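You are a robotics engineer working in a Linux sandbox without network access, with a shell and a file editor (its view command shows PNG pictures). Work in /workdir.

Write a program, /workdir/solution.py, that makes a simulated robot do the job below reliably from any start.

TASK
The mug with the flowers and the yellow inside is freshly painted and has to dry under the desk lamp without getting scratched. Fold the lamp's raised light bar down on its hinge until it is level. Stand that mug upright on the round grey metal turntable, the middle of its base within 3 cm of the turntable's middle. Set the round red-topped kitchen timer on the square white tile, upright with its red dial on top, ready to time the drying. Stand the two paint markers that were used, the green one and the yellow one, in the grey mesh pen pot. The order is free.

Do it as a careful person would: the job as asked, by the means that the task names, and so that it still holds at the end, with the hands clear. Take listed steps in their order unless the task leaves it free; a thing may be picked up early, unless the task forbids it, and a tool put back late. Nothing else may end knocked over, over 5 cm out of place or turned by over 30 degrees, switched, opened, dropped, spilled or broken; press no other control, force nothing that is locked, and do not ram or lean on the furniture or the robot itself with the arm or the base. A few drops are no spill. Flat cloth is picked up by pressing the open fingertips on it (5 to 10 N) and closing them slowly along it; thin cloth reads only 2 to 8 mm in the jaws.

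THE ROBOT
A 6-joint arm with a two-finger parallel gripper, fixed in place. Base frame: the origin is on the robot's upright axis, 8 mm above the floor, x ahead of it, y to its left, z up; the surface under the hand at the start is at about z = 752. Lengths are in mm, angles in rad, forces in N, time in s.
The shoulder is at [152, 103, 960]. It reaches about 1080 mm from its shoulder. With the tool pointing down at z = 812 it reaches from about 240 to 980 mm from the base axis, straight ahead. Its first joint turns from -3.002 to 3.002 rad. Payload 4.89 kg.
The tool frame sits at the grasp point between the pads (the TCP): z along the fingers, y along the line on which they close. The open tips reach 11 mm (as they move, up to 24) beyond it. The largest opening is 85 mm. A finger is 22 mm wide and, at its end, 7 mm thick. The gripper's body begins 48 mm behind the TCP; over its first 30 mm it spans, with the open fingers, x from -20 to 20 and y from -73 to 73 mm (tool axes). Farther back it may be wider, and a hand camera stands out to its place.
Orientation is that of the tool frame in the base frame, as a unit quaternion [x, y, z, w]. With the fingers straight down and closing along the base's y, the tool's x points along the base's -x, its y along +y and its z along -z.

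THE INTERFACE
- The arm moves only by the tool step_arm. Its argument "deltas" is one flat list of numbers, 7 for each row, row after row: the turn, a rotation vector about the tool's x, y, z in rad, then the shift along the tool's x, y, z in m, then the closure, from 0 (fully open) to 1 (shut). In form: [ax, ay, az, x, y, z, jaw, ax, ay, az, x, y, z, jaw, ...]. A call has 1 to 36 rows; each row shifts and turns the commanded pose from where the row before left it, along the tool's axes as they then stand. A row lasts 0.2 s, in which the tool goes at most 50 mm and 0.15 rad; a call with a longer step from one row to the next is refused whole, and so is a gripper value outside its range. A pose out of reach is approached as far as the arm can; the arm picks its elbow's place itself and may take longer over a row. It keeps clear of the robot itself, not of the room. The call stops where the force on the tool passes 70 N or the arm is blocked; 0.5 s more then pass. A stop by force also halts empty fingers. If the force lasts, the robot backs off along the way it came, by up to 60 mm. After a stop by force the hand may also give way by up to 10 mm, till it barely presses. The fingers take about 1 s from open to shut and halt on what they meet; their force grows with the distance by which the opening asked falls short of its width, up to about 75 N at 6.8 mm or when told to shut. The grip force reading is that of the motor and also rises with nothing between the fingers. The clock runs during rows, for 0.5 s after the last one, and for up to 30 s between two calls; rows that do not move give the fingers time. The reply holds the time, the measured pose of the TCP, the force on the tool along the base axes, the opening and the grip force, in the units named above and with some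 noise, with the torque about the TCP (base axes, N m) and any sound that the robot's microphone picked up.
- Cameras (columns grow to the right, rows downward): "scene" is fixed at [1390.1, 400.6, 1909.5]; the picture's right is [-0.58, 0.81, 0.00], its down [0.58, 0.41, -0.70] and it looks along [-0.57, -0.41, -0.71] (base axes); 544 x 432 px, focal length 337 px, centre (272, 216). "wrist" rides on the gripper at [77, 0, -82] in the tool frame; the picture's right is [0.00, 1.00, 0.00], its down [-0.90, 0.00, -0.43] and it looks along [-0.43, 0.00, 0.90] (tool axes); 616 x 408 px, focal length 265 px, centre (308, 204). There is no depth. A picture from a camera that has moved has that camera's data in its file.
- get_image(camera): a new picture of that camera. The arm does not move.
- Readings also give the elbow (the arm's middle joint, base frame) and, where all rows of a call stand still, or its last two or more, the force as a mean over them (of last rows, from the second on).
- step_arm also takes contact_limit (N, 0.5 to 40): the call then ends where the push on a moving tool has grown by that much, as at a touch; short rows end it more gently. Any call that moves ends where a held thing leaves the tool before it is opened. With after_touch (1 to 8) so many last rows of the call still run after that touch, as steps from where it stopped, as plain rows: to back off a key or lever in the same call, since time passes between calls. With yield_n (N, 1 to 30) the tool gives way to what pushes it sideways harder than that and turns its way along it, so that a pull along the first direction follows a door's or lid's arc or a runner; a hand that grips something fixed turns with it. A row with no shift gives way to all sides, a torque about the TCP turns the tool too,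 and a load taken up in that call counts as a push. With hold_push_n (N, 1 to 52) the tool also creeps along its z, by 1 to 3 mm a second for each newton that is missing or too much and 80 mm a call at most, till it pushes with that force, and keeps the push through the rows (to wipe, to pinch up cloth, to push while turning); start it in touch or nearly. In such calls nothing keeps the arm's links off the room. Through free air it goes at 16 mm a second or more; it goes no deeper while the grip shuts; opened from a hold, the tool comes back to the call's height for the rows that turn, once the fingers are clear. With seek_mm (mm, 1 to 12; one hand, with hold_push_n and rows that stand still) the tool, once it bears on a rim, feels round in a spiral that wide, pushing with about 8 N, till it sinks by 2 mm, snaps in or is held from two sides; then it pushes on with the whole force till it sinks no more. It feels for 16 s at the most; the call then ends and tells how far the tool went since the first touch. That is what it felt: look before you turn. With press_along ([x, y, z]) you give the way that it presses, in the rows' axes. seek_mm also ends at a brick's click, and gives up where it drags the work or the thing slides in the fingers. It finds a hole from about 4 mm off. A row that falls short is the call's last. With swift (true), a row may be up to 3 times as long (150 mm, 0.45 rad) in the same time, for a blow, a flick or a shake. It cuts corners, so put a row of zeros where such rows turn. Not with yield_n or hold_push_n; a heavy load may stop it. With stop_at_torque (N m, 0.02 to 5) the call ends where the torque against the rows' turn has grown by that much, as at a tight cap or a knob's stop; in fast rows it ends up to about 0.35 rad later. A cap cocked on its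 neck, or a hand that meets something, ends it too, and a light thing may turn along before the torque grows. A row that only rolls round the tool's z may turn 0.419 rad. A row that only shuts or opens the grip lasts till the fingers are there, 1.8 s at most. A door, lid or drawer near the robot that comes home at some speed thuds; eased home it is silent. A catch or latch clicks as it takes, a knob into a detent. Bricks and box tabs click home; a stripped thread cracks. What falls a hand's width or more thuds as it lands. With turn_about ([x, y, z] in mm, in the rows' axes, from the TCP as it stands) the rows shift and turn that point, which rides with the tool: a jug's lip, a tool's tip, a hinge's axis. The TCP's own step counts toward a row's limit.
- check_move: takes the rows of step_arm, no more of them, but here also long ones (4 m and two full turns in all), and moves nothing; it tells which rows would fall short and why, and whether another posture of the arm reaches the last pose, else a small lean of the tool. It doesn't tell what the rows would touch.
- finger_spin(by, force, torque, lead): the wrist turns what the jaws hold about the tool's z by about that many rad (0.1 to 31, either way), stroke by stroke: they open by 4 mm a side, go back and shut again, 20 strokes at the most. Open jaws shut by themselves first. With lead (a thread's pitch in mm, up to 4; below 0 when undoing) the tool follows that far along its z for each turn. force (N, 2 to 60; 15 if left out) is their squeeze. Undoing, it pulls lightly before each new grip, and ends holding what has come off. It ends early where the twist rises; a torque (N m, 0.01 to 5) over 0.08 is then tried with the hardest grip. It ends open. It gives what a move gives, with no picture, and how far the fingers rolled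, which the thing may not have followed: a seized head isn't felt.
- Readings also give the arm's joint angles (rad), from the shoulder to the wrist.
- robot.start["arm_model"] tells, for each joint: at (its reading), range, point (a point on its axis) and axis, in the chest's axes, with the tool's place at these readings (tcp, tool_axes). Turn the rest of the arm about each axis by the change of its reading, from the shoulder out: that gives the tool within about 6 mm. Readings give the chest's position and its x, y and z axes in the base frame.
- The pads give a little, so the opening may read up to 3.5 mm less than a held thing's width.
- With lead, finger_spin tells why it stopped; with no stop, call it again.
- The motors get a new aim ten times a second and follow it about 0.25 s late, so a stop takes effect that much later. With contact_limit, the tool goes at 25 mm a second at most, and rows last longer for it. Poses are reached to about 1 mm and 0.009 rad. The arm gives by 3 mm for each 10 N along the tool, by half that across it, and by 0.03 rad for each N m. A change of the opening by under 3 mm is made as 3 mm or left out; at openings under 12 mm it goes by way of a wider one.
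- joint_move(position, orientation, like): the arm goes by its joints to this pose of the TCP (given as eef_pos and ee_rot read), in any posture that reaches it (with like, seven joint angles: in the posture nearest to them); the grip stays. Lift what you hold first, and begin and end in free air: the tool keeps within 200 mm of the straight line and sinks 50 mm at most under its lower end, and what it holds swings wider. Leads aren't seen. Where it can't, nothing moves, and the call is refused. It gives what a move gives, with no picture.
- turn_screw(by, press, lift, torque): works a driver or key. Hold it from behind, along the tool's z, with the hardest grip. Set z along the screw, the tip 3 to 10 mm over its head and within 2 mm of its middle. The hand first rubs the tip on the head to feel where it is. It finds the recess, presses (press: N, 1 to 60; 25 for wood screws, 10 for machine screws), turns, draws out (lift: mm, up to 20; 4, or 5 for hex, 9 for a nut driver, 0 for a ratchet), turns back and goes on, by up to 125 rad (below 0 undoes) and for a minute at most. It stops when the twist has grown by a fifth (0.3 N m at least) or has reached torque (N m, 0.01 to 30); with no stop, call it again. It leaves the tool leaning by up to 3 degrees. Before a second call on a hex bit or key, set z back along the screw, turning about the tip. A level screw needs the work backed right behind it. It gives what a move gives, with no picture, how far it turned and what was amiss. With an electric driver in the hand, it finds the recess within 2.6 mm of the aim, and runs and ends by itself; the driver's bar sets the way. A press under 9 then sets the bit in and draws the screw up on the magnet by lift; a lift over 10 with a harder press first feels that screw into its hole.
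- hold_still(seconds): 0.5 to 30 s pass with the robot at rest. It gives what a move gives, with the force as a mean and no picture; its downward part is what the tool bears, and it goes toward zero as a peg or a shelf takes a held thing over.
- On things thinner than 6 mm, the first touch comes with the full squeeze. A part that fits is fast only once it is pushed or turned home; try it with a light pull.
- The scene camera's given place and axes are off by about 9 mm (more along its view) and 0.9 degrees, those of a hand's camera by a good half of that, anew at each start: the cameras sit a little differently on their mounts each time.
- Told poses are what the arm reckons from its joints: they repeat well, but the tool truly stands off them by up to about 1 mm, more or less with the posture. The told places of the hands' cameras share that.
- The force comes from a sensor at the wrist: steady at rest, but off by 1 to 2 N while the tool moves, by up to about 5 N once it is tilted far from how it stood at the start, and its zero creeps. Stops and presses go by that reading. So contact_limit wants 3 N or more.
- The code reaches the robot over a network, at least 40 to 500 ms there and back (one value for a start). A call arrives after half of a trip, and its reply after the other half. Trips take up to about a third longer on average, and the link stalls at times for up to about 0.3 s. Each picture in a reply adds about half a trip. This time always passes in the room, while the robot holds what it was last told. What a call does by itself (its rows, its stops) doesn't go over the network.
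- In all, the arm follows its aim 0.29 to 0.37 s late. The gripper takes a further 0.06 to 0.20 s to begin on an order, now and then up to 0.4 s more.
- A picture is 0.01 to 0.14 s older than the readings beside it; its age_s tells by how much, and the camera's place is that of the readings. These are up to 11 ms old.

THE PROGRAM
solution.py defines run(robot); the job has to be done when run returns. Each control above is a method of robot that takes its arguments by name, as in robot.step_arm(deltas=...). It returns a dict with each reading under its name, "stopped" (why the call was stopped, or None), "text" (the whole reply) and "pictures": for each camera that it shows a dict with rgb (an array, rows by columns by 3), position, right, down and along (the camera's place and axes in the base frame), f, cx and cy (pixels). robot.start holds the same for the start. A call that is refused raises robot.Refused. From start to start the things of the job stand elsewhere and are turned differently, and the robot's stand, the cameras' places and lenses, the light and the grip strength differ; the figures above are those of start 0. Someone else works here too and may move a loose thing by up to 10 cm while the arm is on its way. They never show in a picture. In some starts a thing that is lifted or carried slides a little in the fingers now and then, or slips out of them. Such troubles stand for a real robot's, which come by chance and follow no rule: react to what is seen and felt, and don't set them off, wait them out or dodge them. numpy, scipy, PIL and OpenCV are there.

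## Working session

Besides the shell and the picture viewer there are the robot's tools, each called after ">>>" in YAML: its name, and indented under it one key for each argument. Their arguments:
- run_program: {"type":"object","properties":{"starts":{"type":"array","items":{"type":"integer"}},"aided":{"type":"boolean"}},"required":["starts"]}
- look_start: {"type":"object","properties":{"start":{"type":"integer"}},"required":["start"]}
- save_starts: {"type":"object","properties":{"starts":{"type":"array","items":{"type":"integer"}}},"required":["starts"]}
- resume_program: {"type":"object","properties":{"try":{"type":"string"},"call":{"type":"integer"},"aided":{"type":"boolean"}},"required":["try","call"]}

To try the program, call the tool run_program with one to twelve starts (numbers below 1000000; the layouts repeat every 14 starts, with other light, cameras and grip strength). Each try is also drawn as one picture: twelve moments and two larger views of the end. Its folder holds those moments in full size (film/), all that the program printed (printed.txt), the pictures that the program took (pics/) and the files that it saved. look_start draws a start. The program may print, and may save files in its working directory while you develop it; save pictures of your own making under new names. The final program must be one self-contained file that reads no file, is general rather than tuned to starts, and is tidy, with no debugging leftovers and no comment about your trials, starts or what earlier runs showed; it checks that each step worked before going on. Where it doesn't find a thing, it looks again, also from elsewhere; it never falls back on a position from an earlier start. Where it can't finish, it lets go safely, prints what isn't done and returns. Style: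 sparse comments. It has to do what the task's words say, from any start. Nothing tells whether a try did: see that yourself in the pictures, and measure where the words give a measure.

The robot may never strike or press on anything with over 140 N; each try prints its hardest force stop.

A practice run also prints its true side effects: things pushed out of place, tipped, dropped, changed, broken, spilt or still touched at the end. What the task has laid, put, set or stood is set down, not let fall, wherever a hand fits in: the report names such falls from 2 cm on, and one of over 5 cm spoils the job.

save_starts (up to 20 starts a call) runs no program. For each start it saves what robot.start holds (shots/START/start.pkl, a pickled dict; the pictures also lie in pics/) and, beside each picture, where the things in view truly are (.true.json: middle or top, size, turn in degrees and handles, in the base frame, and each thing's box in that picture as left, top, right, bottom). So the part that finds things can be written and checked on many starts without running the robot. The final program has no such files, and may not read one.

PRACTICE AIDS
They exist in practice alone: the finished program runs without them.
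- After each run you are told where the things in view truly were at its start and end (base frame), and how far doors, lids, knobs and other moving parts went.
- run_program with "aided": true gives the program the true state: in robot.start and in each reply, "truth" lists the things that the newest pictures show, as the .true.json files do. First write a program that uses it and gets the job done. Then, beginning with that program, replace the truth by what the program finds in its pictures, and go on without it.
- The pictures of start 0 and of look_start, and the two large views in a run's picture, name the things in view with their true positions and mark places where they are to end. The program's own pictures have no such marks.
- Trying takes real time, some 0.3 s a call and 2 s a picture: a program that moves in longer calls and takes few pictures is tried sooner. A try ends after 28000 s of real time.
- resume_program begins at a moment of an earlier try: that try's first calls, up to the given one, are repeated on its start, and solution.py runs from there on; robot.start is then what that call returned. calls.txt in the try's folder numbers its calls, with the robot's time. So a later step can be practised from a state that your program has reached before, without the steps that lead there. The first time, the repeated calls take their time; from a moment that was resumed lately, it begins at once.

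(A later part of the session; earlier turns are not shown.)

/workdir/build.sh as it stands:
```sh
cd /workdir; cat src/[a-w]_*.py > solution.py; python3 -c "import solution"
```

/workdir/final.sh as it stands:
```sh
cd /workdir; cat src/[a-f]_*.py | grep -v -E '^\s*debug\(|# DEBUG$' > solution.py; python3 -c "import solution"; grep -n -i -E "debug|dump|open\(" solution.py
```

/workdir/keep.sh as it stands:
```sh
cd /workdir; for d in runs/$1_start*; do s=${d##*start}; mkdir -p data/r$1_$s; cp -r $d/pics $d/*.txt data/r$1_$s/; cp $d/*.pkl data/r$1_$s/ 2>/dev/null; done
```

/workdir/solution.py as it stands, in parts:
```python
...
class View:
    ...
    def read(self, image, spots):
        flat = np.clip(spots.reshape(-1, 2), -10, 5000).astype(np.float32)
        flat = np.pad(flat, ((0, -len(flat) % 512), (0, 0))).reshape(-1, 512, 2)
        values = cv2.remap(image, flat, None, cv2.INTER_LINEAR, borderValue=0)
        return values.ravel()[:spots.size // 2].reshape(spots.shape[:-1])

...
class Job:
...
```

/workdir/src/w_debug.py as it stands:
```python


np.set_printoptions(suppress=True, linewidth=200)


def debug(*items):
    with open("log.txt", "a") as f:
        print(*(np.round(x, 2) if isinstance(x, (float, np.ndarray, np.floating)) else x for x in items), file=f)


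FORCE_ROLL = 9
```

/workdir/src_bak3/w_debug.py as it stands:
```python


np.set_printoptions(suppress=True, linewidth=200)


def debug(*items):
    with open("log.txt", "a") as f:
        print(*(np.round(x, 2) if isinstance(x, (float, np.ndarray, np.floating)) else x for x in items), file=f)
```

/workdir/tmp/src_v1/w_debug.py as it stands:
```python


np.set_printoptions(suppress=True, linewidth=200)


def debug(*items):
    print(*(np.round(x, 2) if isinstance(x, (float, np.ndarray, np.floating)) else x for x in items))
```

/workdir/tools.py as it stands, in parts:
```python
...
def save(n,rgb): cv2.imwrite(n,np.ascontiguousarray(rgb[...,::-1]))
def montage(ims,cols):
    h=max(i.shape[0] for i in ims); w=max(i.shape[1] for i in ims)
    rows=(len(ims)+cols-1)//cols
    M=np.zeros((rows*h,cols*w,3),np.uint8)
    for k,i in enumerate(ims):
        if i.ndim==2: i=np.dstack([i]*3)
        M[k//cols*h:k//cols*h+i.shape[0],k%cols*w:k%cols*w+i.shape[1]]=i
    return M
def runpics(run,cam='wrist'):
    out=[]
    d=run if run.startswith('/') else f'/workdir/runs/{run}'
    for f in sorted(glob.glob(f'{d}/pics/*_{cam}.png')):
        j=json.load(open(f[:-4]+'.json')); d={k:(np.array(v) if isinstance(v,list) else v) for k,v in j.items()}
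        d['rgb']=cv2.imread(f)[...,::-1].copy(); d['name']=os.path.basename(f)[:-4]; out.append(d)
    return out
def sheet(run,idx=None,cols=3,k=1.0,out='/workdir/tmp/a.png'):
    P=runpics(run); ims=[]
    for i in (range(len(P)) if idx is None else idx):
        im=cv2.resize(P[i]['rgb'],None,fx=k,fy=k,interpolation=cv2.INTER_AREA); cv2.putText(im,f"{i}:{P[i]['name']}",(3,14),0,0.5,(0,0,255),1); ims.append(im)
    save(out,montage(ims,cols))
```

>>> resume_program:
  try: "040_start2004"
  call: 84

```text
start 2004: the program crashed; ended at 169 s after 0 calls; force stops 0; side effects: none; picture: runs/042_start2004/film.png
truly, at the start (base frame, mm): light bar of the lamp middle [788.0, -408.0, 1292.0], turned to 60.0 degrees (shut 0.0, open 60.0); daisy mug middle [980.0, 393.0, 812.0], turned -139.0 degrees; middle of the banding wheel top [930.0, 94.0, 826.0], turned -139.0 degrees; kitchen timer middle [560.0, -308.0, 781.0], turned 59.0 degrees; test tile middle [759.0, -81.0, 767.0], turned -108.0 degrees; new green paint marker middle [565.0, 57.0, 770.0], turned -139.0 degrees; pen pot middle [477.0, 34.0, 813.0], turned -137.0 degrees; yellow paint marker middle [655.0, 136.0, 770.0], turned -139.0 degrees
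truly, at the end (base frame, mm): light bar of the lamp middle [788.0, -408.0, 1292.0], turned to 60.0 degrees (shut 0.0, open 60.0); daisy mug middle [1028.0, 302.0, 812.0], turned -146.0 degrees; kitchen timer middle [759.0, -80.0, 787.0], turned 82.0 degrees; test tile middle [759.0, -81.0, 767.0], turned -108.0 degrees; new green paint marker middle [565.0, 57.0, 770.0], turned -139.0 degrees; pen pot middle [477.0, 34.0, 813.0], turned -137.0 degrees; yellow paint marker middle [655.0, 136.0, 770.0], turned -139.0 degrees; black paint marker middle [1090.0, 191.0, 770.0], turned 96.0 degrees; wheel head middle [930.0, 94.0, 820.0], turned to -0.0 degrees (shut 0.0, open 360.0); banding wheel middle [930.0, 94.0, 784.0], turned -139.0 degrees; sunset mug middle [1252.0, 189.0, 796.0], turned -132.0 degrees; grey paint marker middle [1101.0, -104.0, 774.0], turned -98.0 degrees; marker tray middle [1093.0, -116.0, 771.0], turned 172.0 degrees
truly, parts that move: light bar of the lamp turns from 0 (shut) to 60 (open) degrees: 60 at the start, 60 to 60 on the way, 60 at the end; dial turns from 0 (shut) to 355 (open) degrees: 0 at the start, 0 to 0.3 on the way, 0.3 at the end; wheel head turns from 0 (shut) to 360 (open) degrees: -0 at the start, -0 to -0 on the way, -0 at the end; lamp switch turns from -10 (shut) to 10 (open) degrees: 10 at the start, 10 to 10 on the way, 10 at the end
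Traceback (most recent call last):
  File "solution.py", line 1594, in run
    Job(robot).run()
    ~~~^^^^^^^
  File "solution.py", line 1375, in __init__
    self.desk = Desk(robot, self.arm)
                ~~~~^^^^^^^^^^^^^^^^^
  File "solution.py", line 1063, in __init__
    self.first = {camera: self.view(robot.start, camera) for camera in self.mounts}
                          ~~~~~~~~~^^^^^^^^^^^^^^^^^^^^^
  File "solution.py", line 1066, in view
    return View(reply["pictures"][camera], self.mounts[camera], self.arm.pose, self.arm.hand())
                ~~~~~~~~~~~~~~~~~^^^^^^^^
KeyError: 'wrist'
```

```bash
cd /workdir && grep -h -E "move (green|yellow|pot)|put touch|glance (green|yellow)" runs/041_start3016/log.txt runs/041_start3011/log.txt | cut -c1-130; sed -i 's/FORCE_ROLL = 9/FORCE_ROLL = 0/' src/w_debug.py; bash build.sh; cat >> solution.py <<'E'


def run(robot):
    robot.start["pictures"] = {c: robot.get_image(camera=c)["pictures"][c] for c in ("wrist", "scene")}
    Job(robot).run()
E
python3 - <<'E'
from tools import *
P=runpics('041_start3011'); print(len(P)); Q=runpics('041_start3016')
ims=[p['rgb'] for p in P[27:37]]+[P[-5]['rgb'],Q[-5]['rgb']]
save('tmp/a.png',montage([cv2.resize(i,None,fx=.55,fy=.55,interpolation=cv2.INTER_AREA) for i in ims],4))
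E
```

```text
  put touch 0.7 61.4 [0.4, -0.3, -2.2]
  put touch 0.0 7.0 [-0.9, 0.5, -2.3]
  move green marker -18.85 34.0 [491.7  187.16 779.81] [140.     0.    35.52] 31.18
  glance green marker 1.0
  glance green marker 0.98
  move pot 1.2 24.0 [388.65  39.63 882.94] [-178.63   -4.34  -48.7 ] 7.13
  move pot 1.2 24.0 [387.52  40.24 882.94] [-178.68   -4.34  -48.7 ] 7.13
  put touch -1.34 12.9 [-2.4, -0.4, 0.2]
  move yellow marker -18.85 34.0 [569.2  278.65 779.81] [139.88   0.    35.52] 31.18
  glance yellow marker 1.0
  glance yellow marker 1.0
  move pot 2.4 24.0 [398.79  68.31 883.05] [143.71   4.15 -48.47] 7.13
  move pot 2.2 24.0 [386.94  82.59 881.97] [-146.25    0.9   -53.89] 6.96
  put touch -2.57 12.9 [-1.4, -0.5, 0.9]
  put touch -0.1 62.0 [0.0, -0.7, 0.1]
  put touch 0.2 6.8 [-1.3, -0.5, -2.3]
  move green marker -18.85 34.0 [489.62 146.73 792.69] [131.51   0.    35.52] 31.18
  glance green marker 1.0
  glance green marker 1.0
  move pot 3.0 24.0 [662.9   57.48 895.17] [127.79  -4.7  -48.57] 7.13
  put touch 2.33 12.8 [1.5, 0.3, 2.4]
  move yellow marker -18.85 34.0 [579.79 225.86 792.69] [131.51  -0.    35.52] 31.18
  glance yellow marker 1.0
  glance yellow marker 1.0
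  move pot 3.6 24.0 [689.93  70.86 895.89] [107.05   4.56 -48.44] 7.13
  put touch 2.11 12.8 [0.9, -0.1, 3.0]
67
```

View /workdir/tmp/a.png

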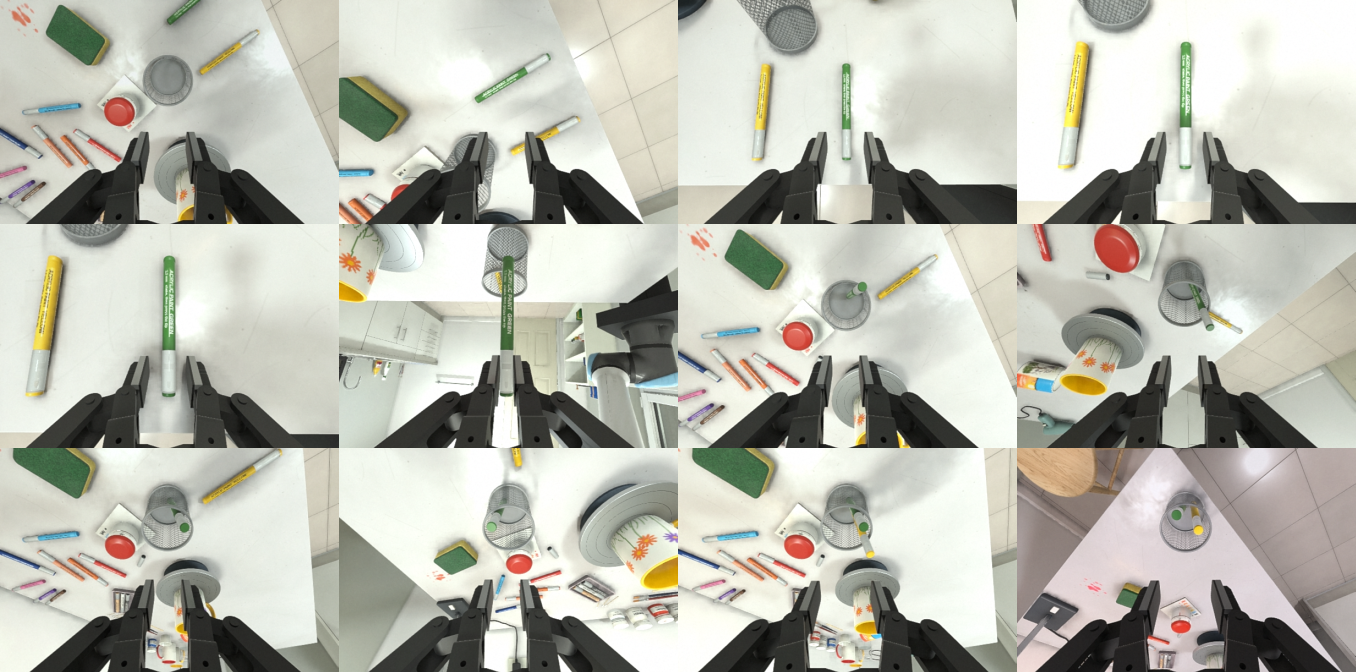

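>>> resume_program:
  try: "040_start2004"
  call: 84

```text
start 2004: the program ran to its end; ended at 648 s after 265 calls; force stops 0; side effects: none; picture: runs/043_start2004/film.png
truly, at the start (base frame, mm): light bar of the lamp middle [788.0, -408.0, 1292.0], turned to 60.0 degrees (shut 0.0, open 60.0); daisy mug middle [980.0, 393.0, 812.0], turned -139.0 degrees; middle of the banding wheel top [930.0, 94.0, 826.0], turned -139.0 degrees; kitchen timer middle [560.0, -308.0, 781.0], turned 59.0 degrees; test tile middle [759.0, -81.0, 767.0], turned -108.0 degrees; new green paint marker middle [565.0, 57.0, 770.0], turned -139.0 degrees; pen pot middle [477.0, 34.0, 813.0], turned -137.0 degrees; yellow paint marker middle [655.0, 136.0, 770.0], turned -139.0 degrees
truly, at the end (base frame, mm): light bar of the lamp middle [850.0, -352.0, 1151.0], turned to 0.5 degrees (shut 0.0, open 60.0); daisy mug middle [944.0, 103.0, 874.0], turned -150.0 degrees; kitchen timer middle [759.0, -80.0, 787.0], turned 82.0 degrees; test tile middle [759.0, -81.0, 767.0], turned -108.0 degrees; pen pot middle [477.0, 34.0, 813.0], turned -137.0 degrees; yellow paint marker middle [471.0, 12.0, 830.0], turned -88.0 degrees
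truly, parts that move: light bar of the lamp turns from 0 (shut) to 60 (open) degrees: 60 at the start, 0.5 to 60 on the way, 0.5 at the end; wheel head turns from 0 (shut) to 360 (open) degrees: -0 at the start, -0 to 0.6 on the way, 0.6 at the end; dial turns from 0 (shut) to 355 (open) degrees: 0.3 at the start, 0.3 to 0.3 on the way, 0.3 at the end; lamp switch turns from -10 (shut) to 10 (open) degrees: 10 at the start, 10 to 10 on the way, 10 at the end
Trouble: the tile is not to be seen.
Trouble: the tile is not to be seen.
Not done: the timer on the tile.
```

```bash
cd /workdir && bash final.sh; awk 'length>120' solution.py; grep -n -i "FORCE_ROLL\|spoil" solution.py; md5sum solution.py; python3 - <<'E'
import ast,re,collections
s=open('solution.py').read(); w=collections.Counter(re.findall(r'[A-Za-z_]\w*',s))
names=[n.name for n in ast.walk(ast.parse(s)) if isinstance(n,(ast.FunctionDef,ast.ClassDef))]+[n.id for n in ast.walk(ast.parse(s)) if isinstance(n,ast.Name) and isinstance(n.ctx,ast.Store)]+[a.asname or a.name for n in ast.walk(ast.parse(s)) if isinstance(n,(ast.Import,ast.ImportFrom)) for a in n.names]
print('unused:',[n for n in set(names) if w[n]<2])
E
```

```text
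47dc98d7779d48a4ceaf2310b8c0b1f2  solution.py
unused: []
```

>>> run_program:
  starts: [4000,4001,4002,4003,4004,4005,4006,4007,4008,4009,4010,4011]

```text
start 4000: the program ran to its end; ended at 486 s after 255 calls; force stops 0; side effects: none; picture: runs/044_start4000/film.png
truly, at the start (base frame, mm): light bar of the lamp middle [777.0, -299.0, 1289.0], turned to 60.0 degrees (shut 0.0, open 60.0); daisy mug middle [841.0, 534.0, 809.0], turned -134.0 degrees; middle of the banding wheel top [873.0, 214.0, 823.0], turned -134.0 degrees; kitchen timer middle [448.0, -129.0, 778.0], turned 22.0 degrees; test tile middle [743.0, 34.0, 764.0], turned -126.0 degrees; new green paint marker middle [513.0, 144.0, 767.0], turned -134.0 degrees; pen pot middle [387.0, 13.0, 810.0], turned -85.0 degrees; yellow paint marker middle [595.0, 230.0, 767.0], turned -134.0 degrees
truly, at the end (base frame, mm): light bar of the lamp middle [833.0, -237.0, 1146.0], turned to -0.0 degrees (shut 0.0, open 60.0); daisy mug middle [883.0, 238.0, 871.0], turned -107.0 degrees; kitchen timer middle [743.0, 35.0, 784.0], turned 17.0 degrees; test tile middle [743.0, 34.0, 764.0], turned -126.0 degrees; new green paint marker middle [381.0, -8.0, 827.0], turned -87.0 degrees; pen pot middle [387.0, 13.0, 810.0], turned -85.0 degrees; yellow paint marker middle [380.0, 32.0, 827.0], turned -86.0 degrees
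truly, parts that move: light bar of the lamp turns from 0 (shut) to 60 (open) degrees: 60 at the start, -0 to 60 on the way, -0 at the end; dial turns from 0 (shut) to 355 (open) degrees: 0 at the start, 0 to 0.2 on the way, 0.2 at the end; lamp switch turns from -10 (shut) to 10 (open) degrees: 10 at the start, 10 to 10 on the way, 10 at the end; wheel head turns from 0 (shut) to 360 (open) degrees: -0 at the start, -0 to 1.8 on the way, 1.8 at the end
Trouble: the arm was stopped (stopped in row 7: the held thing left the tool; the commanded pose is now the measured one).
Done.

start 4001: the program ran to its end; ended at 386 s after 237 calls; force stops 0; side effects: none; picture: runs/044_start4001/film.png
truly, at the start (base frame, mm): light bar of the lamp middle [802.0, -272.0, 1279.0], turned to 60.0 degrees (shut 0.0, open 60.0); daisy mug middle [925.0, 446.0, 799.0], turned -131.0 degrees; middle of the banding wheel top [871.0, 245.0, 813.0], turned -131.0 degrees; kitchen timer middle [499.0, -126.0, 768.0], turned 6.0 degrees; test tile middle [717.0, 126.0, 754.0], turned -54.0 degrees; new green paint marker middle [515.0, 156.0, 757.0], turned -131.0 degrees; pen pot middle [485.0, 41.0, 800.0], turned 25.0 degrees; yellow paint marker middle [593.0, 247.0, 757.0], turned -131.0 degrees
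truly, at the end (base frame, mm): light bar of the lamp middle [856.0, -209.0, 1137.0], turned to 0.5 degrees (shut 0.0, open 60.0); daisy mug middle [890.0, 259.0, 861.0], turned -146.0 degrees; kitchen timer middle [717.0, 126.0, 774.0], turned 30.0 degrees; test tile middle [717.0, 126.0, 754.0], turned -54.0 degrees; new green paint marker middle [479.0, 20.0, 817.0], turned -89.0 degrees; pen pot middle [485.0, 41.0, 800.0], turned 25.0 degrees; yellow paint marker middle [477.0, 62.0, 817.0], turned -89.0 degrees
truly, parts that move: light bar of the lamp turns from 0 (shut) to 60 (open) degrees: 60 at the start, 0.5 to 60 on the way, 0.5 at the end; dial turns from 0 (shut) to 355 (open) degrees: 0 at the start, 0 to 0.2 on the way, 0.2 at the end; lamp switch turns from -10 (shut) to 10 (open) degrees: 10 at the start, 10 to 10 on the way, 10 at the end; wheel head turns from 0 (shut) to 360 (open) degrees: -0 at the start, -0.4 to 0.2 on the way, -0.4 at the end
Done.

start 4002: the program ran to its end; ended at 386 s after 234 calls; force stops 0; side effects: none; picture: runs/044_start4002/film.png
truly, at the start (base frame, mm): light bar of the lamp middle [762.0, -351.0, 1290.0], turned to 60.0 degrees (shut 0.0, open 60.0); daisy mug middle [846.0, 416.0, 809.0], turned -137.0 degrees; middle of the banding wheel top [892.0, 155.0, 823.0], turned -137.0 degrees; kitchen timer middle [643.0, -280.0, 779.0], turned -55.0 degrees; test tile middle [721.0, -6.0, 764.0], turned 33.0 degrees; new green paint marker middle [528.0, 108.0, 768.0], turned -137.0 degrees; pen pot middle [525.0, -44.0, 810.0], turned -95.0 degrees; yellow paint marker middle [616.0, 190.0, 768.0], turned -137.0 degrees
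truly, at the end (base frame, mm): light bar of the lamp middle [824.0, -293.0, 1147.0], turned to -0.0 degrees (shut 0.0, open 60.0); daisy mug middle [906.0, 176.0, 871.0], turned -117.0 degrees; middle of the banding wheel top [892.0, 155.0, 823.0], turned -138.0 degrees; kitchen timer middle [721.0, -5.0, 785.0], turned -23.0 degrees; test tile middle [721.0, -6.0, 764.0], turned 33.0 degrees; new green paint marker middle [514.0, -27.0, 827.0], turned -78.0 degrees; pen pot middle [525.0, -44.0, 810.0], turned -95.0 degrees; yellow paint marker middle [521.0, -67.0, 827.0], turned -78.0 degrees
truly, parts that move: light bar of the lamp turns from 0 (shut) to 60 (open) degrees: 60 at the start, -0 to 60 on the way, -0 at the end; dial turns from 0 (shut) to 355 (open) degrees: 0 at the start, 0 to 0.2 on the way, 0.2 at the end; lamp switch turns from -10 (shut) to 10 (open) degrees: 10 at the start, 10 to 10 on the way, 10 at the end; wheel head turns from 0 (shut) to 360 (open) degrees: -0 at the start, -0.5 to 0.1 on the way, -0.5 at the end
Done.

start 4003: the program ran to its end; ended at 369 s after 234 calls; force stops 0; side effects: none; picture: runs/044_start4003/film.png
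truly, at the start (base frame, mm): light bar of the lamp middle [751.0, -443.0, 1286.0], turned to 60.0 degrees (shut 0.0, open 60.0); daisy mug middle [927.0, 295.0, 805.0], turned -140.0 degrees; middle of the banding wheel top [902.0, 57.0, 819.0], turned -140.0 degrees; kitchen timer middle [584.0, -322.0, 774.0], turned -149.0 degrees; test tile middle [688.0, -60.0, 760.0], turned 63.0 degrees; new green paint marker middle [536.0, 26.0, 763.0], turned -140.0 degrees; pen pot middle [444.0, -211.0, 806.0], turned -53.0 degrees; yellow paint marker middle [627.0, 103.0, 763.0], turned -140.0 degrees
truly, at the end (base frame, mm): light bar of the lamp middle [814.0, -388.0, 1143.0], turned to 0.1 degrees (shut 0.0, open 60.0); daisy mug middle [916.0, 79.0, 867.0], turned -122.0 degrees; middle of the banding wheel top [902.0, 57.0, 819.0], turned -140.0 degrees; kitchen timer middle [689.0, -61.0, 780.0], turned -108.0 degrees; test tile middle [688.0, -60.0, 760.0], turned 63.0 degrees; new green paint marker middle [446.0, -233.0, 823.0], turned -64.0 degrees; pen pot middle [444.0, -211.0, 806.0], turned -53.0 degrees
truly, parts that move: light bar of the lamp turns from 0 (shut) to 60 (open) degrees: 60 at the start, 0.1 to 60 on the way, 0.1 at the end; dial turns from 0 (shut) to 355 (open) degrees: 0 at the start, 0 to 0 on the way, 0 at the end; wheel head turns from 0 (shut) to 360 (open) degrees: -0 at the start, -0 to 0.4 on the way, 0.1 at the end; lamp switch turns from -10 (shut) to 10 (open) degrees: 10 at the start, 10 to 10 on the way, 10 at the end
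Done.

start 4004: the program ran to its end; ended at 368 s after 234 calls; force stops 0; side effects: none; picture: runs/044_start4004/film.png
truly, at the start (base frame, mm): light bar of the lamp middle [792.0, -369.0, 1280.0], turned to 60.0 degrees (shut 0.0, open 60.0); daisy mug middle [924.0, 400.0, 800.0], turned -136.0 degrees; middle of the banding wheel top [904.0, 141.0, 814.0], turned -136.0 degrees; kitchen timer middle [660.0, -301.0, 769.0], turned -103.0 degrees; test tile middle [743.0, 37.0, 755.0], turned 32.0 degrees; new green paint marker middle [542.0, 82.0, 758.0], turned -136.0 degrees; pen pot middle [464.0, -149.0, 801.0], turned 88.0 degrees; yellow paint marker middle [627.0, 166.0, 758.0], turned -136.0 degrees
truly, at the end (base frame, mm): light bar of the lamp middle [851.0, -310.0, 1137.0], turned to -0.0 degrees (shut 0.0, open 60.0); daisy mug middle [917.0, 164.0, 862.0], turned -109.0 degrees; kitchen timer middle [743.0, 38.0, 775.0], turned -77.0 degrees; test tile middle [743.0, 37.0, 755.0], turned 32.0 degrees; new green paint marker middle [440.0, -148.0, 818.0], turned -70.0 degrees; pen pot middle [464.0, -149.0, 801.0], turned 88.0 degrees; yellow paint marker middle [464.0, -171.0, 818.0], turned -72.0 degrees
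truly, parts that move: light bar of the lamp turns from 0 (shut) to 60 (open) degrees: 60 at the start, -0 to 60 on the way, -0 at the end; dial turns from 0 (shut) to 355 (open) degrees: 0 at the start, 0 to 0.3 on the way, 0.3 at the end; wheel head turns from 0 (shut) to 360 (open) degrees: -0 at the start, -0.2 to 6.2 on the way, 6.2 at the end; lamp switch turns from -10 (shut) to 10 (open) degrees: 10 at the start, 10 to 10 on the way, 10 at the end
Done.

start 4005: the program ran to its end; ended at 420 s after 241 calls; force stops 0; side effects: none; picture: runs/044_start4005/film.png
truly, at the start (base frame, mm): light bar of the lamp middle [755.0, -363.0, 1298.0], turned to 60.0 degrees (shut 0.0, open 60.0); daisy mug middle [882.0, 418.0, 818.0], turned -139.0 degrees; middle of the banding wheel top [895.0, 140.0, 832.0], turned -139.0 degrees; kitchen timer middle [477.0, -36.0, 787.0], turned 16.0 degrees; test tile middle [749.0, -28.0, 773.0], turned -131.0 degrees; new green paint marker middle [529.0, 101.0, 776.0], turned -139.0 degrees; pen pot middle [677.0, 64.0, 819.0], turned -58.0 degrees; yellow paint marker middle [619.0, 180.0, 776.0], turned -139.0 degrees
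truly, at the end (base frame, mm): light bar of the lamp middle [817.0, -308.0, 1156.0], turned to 0.3 degrees (shut 0.0, open 60.0); daisy mug middle [906.0, 162.0, 880.0], turned -111.0 degrees; kitchen timer middle [750.0, -28.0, 793.0], turned -13.0 degrees; test tile middle [750.0, -28.0, 773.0], turned -131.0 degrees; new green paint marker middle [675.0, 88.0, 836.0], turned -144.0 degrees; pen pot middle [677.0, 64.0, 819.0], turned -58.0 degrees; yellow paint marker middle [652.0, 64.0, 836.0], turned -161.0 degrees
truly, parts that move: light bar of the lamp turns from 0 (shut) to 60 (open) degrees: 60 at the start, 0.3 to 60 on the way, 0.3 at the end; dial turns from 0 (shut) to 355 (open) degrees: 0 at the start, 0 to 0.1 on the way, 0 at the end; lamp switch turns from -10 (shut) to 10 (open) degrees: 10 at the start, 10 to 10 on the way, 10 at the end; wheel head turns from 0 (shut) to 360 (open) degrees: -0 at the start, -0.3 to 2.9 on the way, 2.9 at the end
Done.

start 4006: the program ran to its end; ended at 470 s after 235 calls; force stops 0; side effects: none; picture: runs/044_start4006/film.png
truly, at the start (base frame, mm): light bar of the lamp middle [788.0, -408.0, 1292.0], turned to 60.0 degrees (shut 0.0, open 60.0); daisy mug middle [980.0, 393.0, 812.0], turned -139.0 degrees; middle of the banding wheel top [930.0, 94.0, 826.0], turned -139.0 degrees; kitchen timer middle [560.0, -308.0, 781.0], turned 59.0 degrees; test tile middle [759.0, -81.0, 767.0], turned -108.0 degrees; new green paint marker middle [565.0, 57.0, 770.0], turned -139.0 degrees; pen pot middle [477.0, 34.0, 813.0], turned -137.0 degrees; yellow paint marker middle [655.0, 136.0, 770.0], turned -139.0 degrees
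truly, at the end (base frame, mm): light bar of the lamp middle [850.0, -353.0, 1150.0], turned to 0.3 degrees (shut 0.0, open 60.0); daisy mug middle [953.0, 100.0, 874.0], turned -158.0 degrees; kitchen timer middle [759.0, -81.0, 787.0], turned 82.0 degrees; test tile middle [759.0, -80.0, 767.0], turned -108.0 degrees; new green paint marker middle [469.0, 11.0, 830.0], turned -88.0 degrees; pen pot middle [477.0, 34.0, 813.0], turned -137.0 degrees; yellow paint marker middle [457.0, 47.0, 830.0], turned -89.0 degrees
truly, parts that move: light bar of the lamp turns from 0 (shut) to 60 (open) degrees: 60 at the start, 0.3 to 60 on the way, 0.3 at the end; dial turns from 0 (shut) to 355 (open) degrees: 0 at the start, 0 to 0.3 on the way, 0.3 at the end; wheel head turns from 0 (shut) to 360 (open) degrees: -0 at the start, -3 to -0 on the way, -2.6 at the end; lamp switch turns from -10 (shut) to 10 (open) degrees: 10 at the start, 10 to 10 on the way, 10 at the end
Done.

start 4007: the program ran to its end; ended at 440 s after 235 calls; force stops 0; side effects: none; picture: runs/044_start4007/film.png
truly, at the start (base frame, mm): light bar of the lamp middle [807.0, -273.0, 1288.0], turned to 60.0 degrees (shut 0.0, open 60.0); daisy mug middle [686.0, 436.0, 807.0], turned -130.0 degrees; middle of the banding wheel top [870.0, 246.0, 821.0], turned -130.0 degrees; kitchen timer middle [490.0, 55.0, 776.0], turned 13.0 degrees; test tile middle [717.0, 91.0, 762.0], turned -137.0 degrees; new green paint marker middle [515.0, 152.0, 765.0], turned -130.0 degrees; pen pot middle [404.0, -29.0, 808.0], turned -140.0 degrees; yellow paint marker middle [592.0, 244.0, 765.0], turned -130.0 degrees
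truly, at the end (base frame, mm): light bar of the lamp middle [861.0, -209.0, 1144.0], turned to -0.0 degrees (shut 0.0, open 60.0); daisy mug middle [881.0, 268.0, 869.0], turned -110.0 degrees; kitchen timer middle [718.0, 92.0, 782.0], turned 23.0 degrees; test tile middle [717.0, 91.0, 762.0], turned -137.0 degrees; new green paint marker middle [399.0, -50.0, 825.0], turned -82.0 degrees; pen pot middle [404.0, -29.0, 808.0], turned -140.0 degrees; yellow paint marker middle [396.0, -9.0, 825.0], turned -82.0 degrees
truly, parts that move: light bar of the lamp turns from 0 (shut) to 60 (open) degrees: 60 at the start, -0 to 60 on the way, -0 at the end; dial turns from 0 (shut) to 355 (open) degrees: 0 at the start, 0 to 0 on the way, 0 at the end; lamp switch turns from -10 (shut) to 10 (open) degrees: 10 at the start, 10 to 10 on the way, 10 at the end; wheel head turns from 0 (shut) to 360 (open) degrees: -0 at the start, -1.8 to -0 on the way, -1.8 at the end
Done.

start 4008: the program ran to its end; ended at 448 s after 241 calls; force stops 0; side effects: none; picture: runs/044_start4008/film.png
truly, at the start (base frame, mm): light bar of the lamp middle [748.0, -327.0, 1291.0], turned to 60.0 degrees (shut 0.0, open 60.0); daisy mug middle [754.0, 409.0, 811.0], turned -135.0 degrees; middle of the banding wheel top [860.0, 183.0, 825.0], turned -135.0 degrees; kitchen timer middle [540.0, -238.0, 780.0], turned 33.0 degrees; test tile middle [658.0, 65.0, 766.0], turned 5.0 degrees; new green paint marker middle [497.0, 124.0, 769.0], turned -135.0 degrees; pen pot middle [451.0, 19.0, 812.0], turned 29.0 degrees; yellow paint marker middle [583.0, 208.0, 769.0], turned -135.0 degrees
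truly, at the end (base frame, mm): light bar of the lamp middle [806.0, -268.0, 1149.0], turned to 0.4 degrees (shut 0.0, open 60.0); daisy mug middle [872.0, 205.0, 873.0], turned -111.0 degrees; kitchen timer middle [658.0, 65.0, 786.0], turned 58.0 degrees; test tile middle [658.0, 65.0, 766.0], turned 5.0 degrees; new green paint marker middle [441.0, 39.0, 829.0], turned -87.0 degrees; pen pot middle [451.0, 19.0, 812.0], turned 29.0 degrees; yellow paint marker middle [444.0, -4.0, 829.0], turned -86.0 degrees
truly, parts that move: light bar of the lamp turns from 0 (shut) to 60 (open) degrees: 60 at the start, 0.4 to 60 on the way, 0.4 at the end; dial turns from 0 (shut) to 355 (open) degrees: 0 at the start, 0 to 0 on the way, 0 at the end; lamp switch turns from -10 (shut) to 10 (open) degrees: 10 at the start, 10 to 10 on the way, 10 at the end; wheel head turns from 0 (shut) to 360 (open) degrees: -0 at the start, -0.1 to -0 on the way, -0.1 at the end
Done.

start 4009: the program ran to its end; ended at 395 s after 234 calls; force stops 0; side effects: none; picture: runs/044_start4009/film.png
truly, at the start (base frame, mm): light bar of the lamp middle [756.0, -291.0, 1281.0], turned to 60.0 degrees (shut 0.0, open 60.0); daisy mug middle [874.0, 504.0, 801.0], turned -133.0 degrees; middle of the banding wheel top [844.0, 224.0, 815.0], turned -133.0 degrees; kitchen timer middle [582.0, -281.0, 770.0], turned -47.0 degrees; test tile middle [698.0, 144.0, 756.0], turned 153.0 degrees; new green paint marker middle [484.0, 148.0, 759.0], turned -133.0 degrees; pen pot middle [341.0, 101.0, 802.0], turned -147.0 degrees; yellow paint marker middle [566.0, 236.0, 759.0], turned -133.0 degrees
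truly, at the end (base frame, mm): light bar of the lamp middle [812.0, -229.0, 1139.0], turned to 0.2 degrees (shut 0.0, open 60.0); daisy mug middle [856.0, 246.0, 863.0], turned -113.0 degrees; kitchen timer middle [697.0, 145.0, 776.0], turned -45.0 degrees; test tile middle [698.0, 144.0, 756.0], turned 153.0 degrees; new green paint marker middle [334.0, 79.0, 819.0], turned -94.0 degrees; pen pot middle [341.0, 101.0, 802.0], turned -147.0 degrees; yellow paint marker middle [338.0, 121.0, 819.0], turned -94.0 degrees
truly, parts that move: light bar of the lamp turns from 0 (shut) to 60 (open) degrees: 60 at the start, 0.2 to 60 on the way, 0.2 at the end; dial turns from 0 (shut) to 355 (open) degrees: 0 at the start, 0 to 0 on the way, 0 at the end; lamp switch turns from -10 (shut) to 10 (open) degrees: 10 at the start, 10 to 10 on the way, 10 at the end; wheel head turns from 0 (shut) to 360 (open) degrees: -0 at the start, -0.9 to -0 on the way, -0.9 at the end
Done.

start 4010: the program ran to its end; ended at 371 s after 235 calls; force stops 0; side effects: none; picture: runs/044_start4010/film.png
truly, at the start (base frame, mm): light bar of the lamp middle [828.0, -278.0, 1282.0], turned to 60.0 degrees (shut 0.0, open 60.0); daisy mug middle [786.0, 433.0, 801.0], turned -130.0 degrees; middle of the banding wheel top [893.0, 241.0, 815.0], turned -130.0 degrees; kitchen timer middle [599.0, -227.0, 771.0], turned -99.0 degrees; test tile middle [719.0, 86.0, 756.0], turned 41.0 degrees; new green paint marker middle [537.0, 148.0, 760.0], turned -130.0 degrees; pen pot middle [390.0, 56.0, 802.0], turned -4.0 degrees; yellow paint marker middle [615.0, 240.0, 760.0], turned -130.0 degrees
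truly, at the end (base frame, mm): light bar of the lamp middle [882.0, -213.0, 1139.0], turned to -0.0 degrees (shut 0.0, open 60.0); daisy mug middle [905.0, 264.0, 863.0], turned -112.0 degrees; kitchen timer middle [719.0, 86.0, 777.0], turned -72.0 degrees; test tile middle [719.0, 85.0, 756.0], turned 41.0 degrees; new green paint marker middle [380.0, 36.0, 819.0], turned -91.0 degrees; pen pot middle [390.0, 56.0, 802.0], turned -4.0 degrees; yellow paint marker middle [381.0, 78.0, 819.0], turned -91.0 degrees
truly, parts that move: light bar of the lamp turns from 0 (shut) to 60 (open) degrees: 60 at the start, -0 to 60 on the way, -0 at the end; dial turns from 0 (shut) to 355 (open) degrees: 0 at the start, 0 to 0 on the way, 0 at the end; wheel head turns from 0 (shut) to 360 (open) degrees: -0 at the start, -0 to 2.1 on the way, 1.4 at the end; lamp switch turns from -10 (shut) to 10 (open) degrees: 10 at the start, 10 to 10 on the way, 10 at the end
Done.

start 4011: the program ran to its end; ended at 441 s after 234 calls; force stops 0; side effects: none; picture: runs/044_start4011/film.png
truly, at the start (base frame, mm): light bar of the lamp middle [771.0, -354.0, 1280.0], turned to 60.0 degrees (shut 0.0, open 60.0); daisy mug middle [790.0, 359.0, 800.0], turned -133.0 degrees; middle of the banding wheel top [860.0, 160.0, 814.0], turned -133.0 degrees; kitchen timer middle [493.0, -187.0, 769.0], turned -100.0 degrees; test tile middle [656.0, 43.0, 755.0], turned -145.0 degrees; new green paint marker middle [501.0, 85.0, 758.0], turned -133.0 degrees; pen pot middle [387.0, -69.0, 801.0], turned 106.0 degrees; yellow paint marker middle [582.0, 173.0, 758.0], turned -133.0 degrees
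truly, at the end (base frame, mm): light bar of the lamp middle [828.0, -293.0, 1139.0], turned to 0.5 degrees (shut 0.0, open 60.0); daisy mug middle [873.0, 184.0, 862.0], turned -112.0 degrees; kitchen timer middle [656.0, 43.0, 775.0], turned -76.0 degrees; test tile middle [656.0, 43.0, 755.0], turned -145.0 degrees; new green paint marker middle [376.0, -53.0, 818.0], turned -78.0 degrees; pen pot middle [387.0, -69.0, 801.0], turned 106.0 degrees
truly, parts that move: light bar of the lamp turns from 0 (shut) to 60 (open) degrees: 60 at the start, 0.5 to 60 on the way, 0.5 at the end; dial turns from 0 (shut) to 355 (open) degrees: 0 at the start, 0 to 0.1 on the way, 0.1 at the end; lamp switch turns from -10 (shut) to 10 (open) degrees: 10 at the start, 10 to 10 on the way, 10 at the end; wheel head turns from 0 (shut) to 360 (open) degrees: -0 at the start, -1.1 to -0 on the way, -1.1 at the end
Done.
```

```bash
cd /workdir && bash keep.sh 044; python3 - <<'E'
from tools import *
M={4000:(883,238,-107,873,214),4001:(890,259,-146,871,245),4002:(906,176,-117,892,155),4003:(916,79,-122,902,57),4004:(917,164,-109,904,141),4005:(906,162,-111,895,140),4006:(953,100,-158,930,94),4007:(881,268,-110,870,246),4008:(872,205,-111,860,183),4009:(856,246,-113,844,224),4010:(905,264,-112,893,241),4011:(873,184,-112,860,160)}
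print({s:round(float(np.hypot(x+21*np.cos(np.radians(a))-u,y+21*np.sin(np.radians(a))-v)),1) for s,(x,y,a,u,v) in M.items()})
P=runpics('044_start4000'); print(len(P))
ims=[runpics(f'044_start{s}')[-4]['rgb'] for s in (4003,4011)]
ims=[cv2.resize(i,None,fx=.5,fy=.5,interpolation=cv2.INTER_AREA) for i in ims]
a=montage(ims,2); sheet('044_start4000',range(12,54),cols=7,k=0.3,out='tmp/b.png'); b=cv2.imread('tmp/b.png')[...,::-1]
save('tmp/a.png',np.vstack([np.pad(a,((0,4),(0,b.shape[1]-a.shape[1]),(0,0))),b]))
E
```

```text
{4000: 5.5, 4001: 2.8, 4002: 5.0, 4003: 5.1, 4004: 6.9, 4005: 4.2, 4006: 4.0, 4007: 4.4, 4008: 5.1, 4009: 4.6, 4010: 5.4, 4011: 6.8}
72
```

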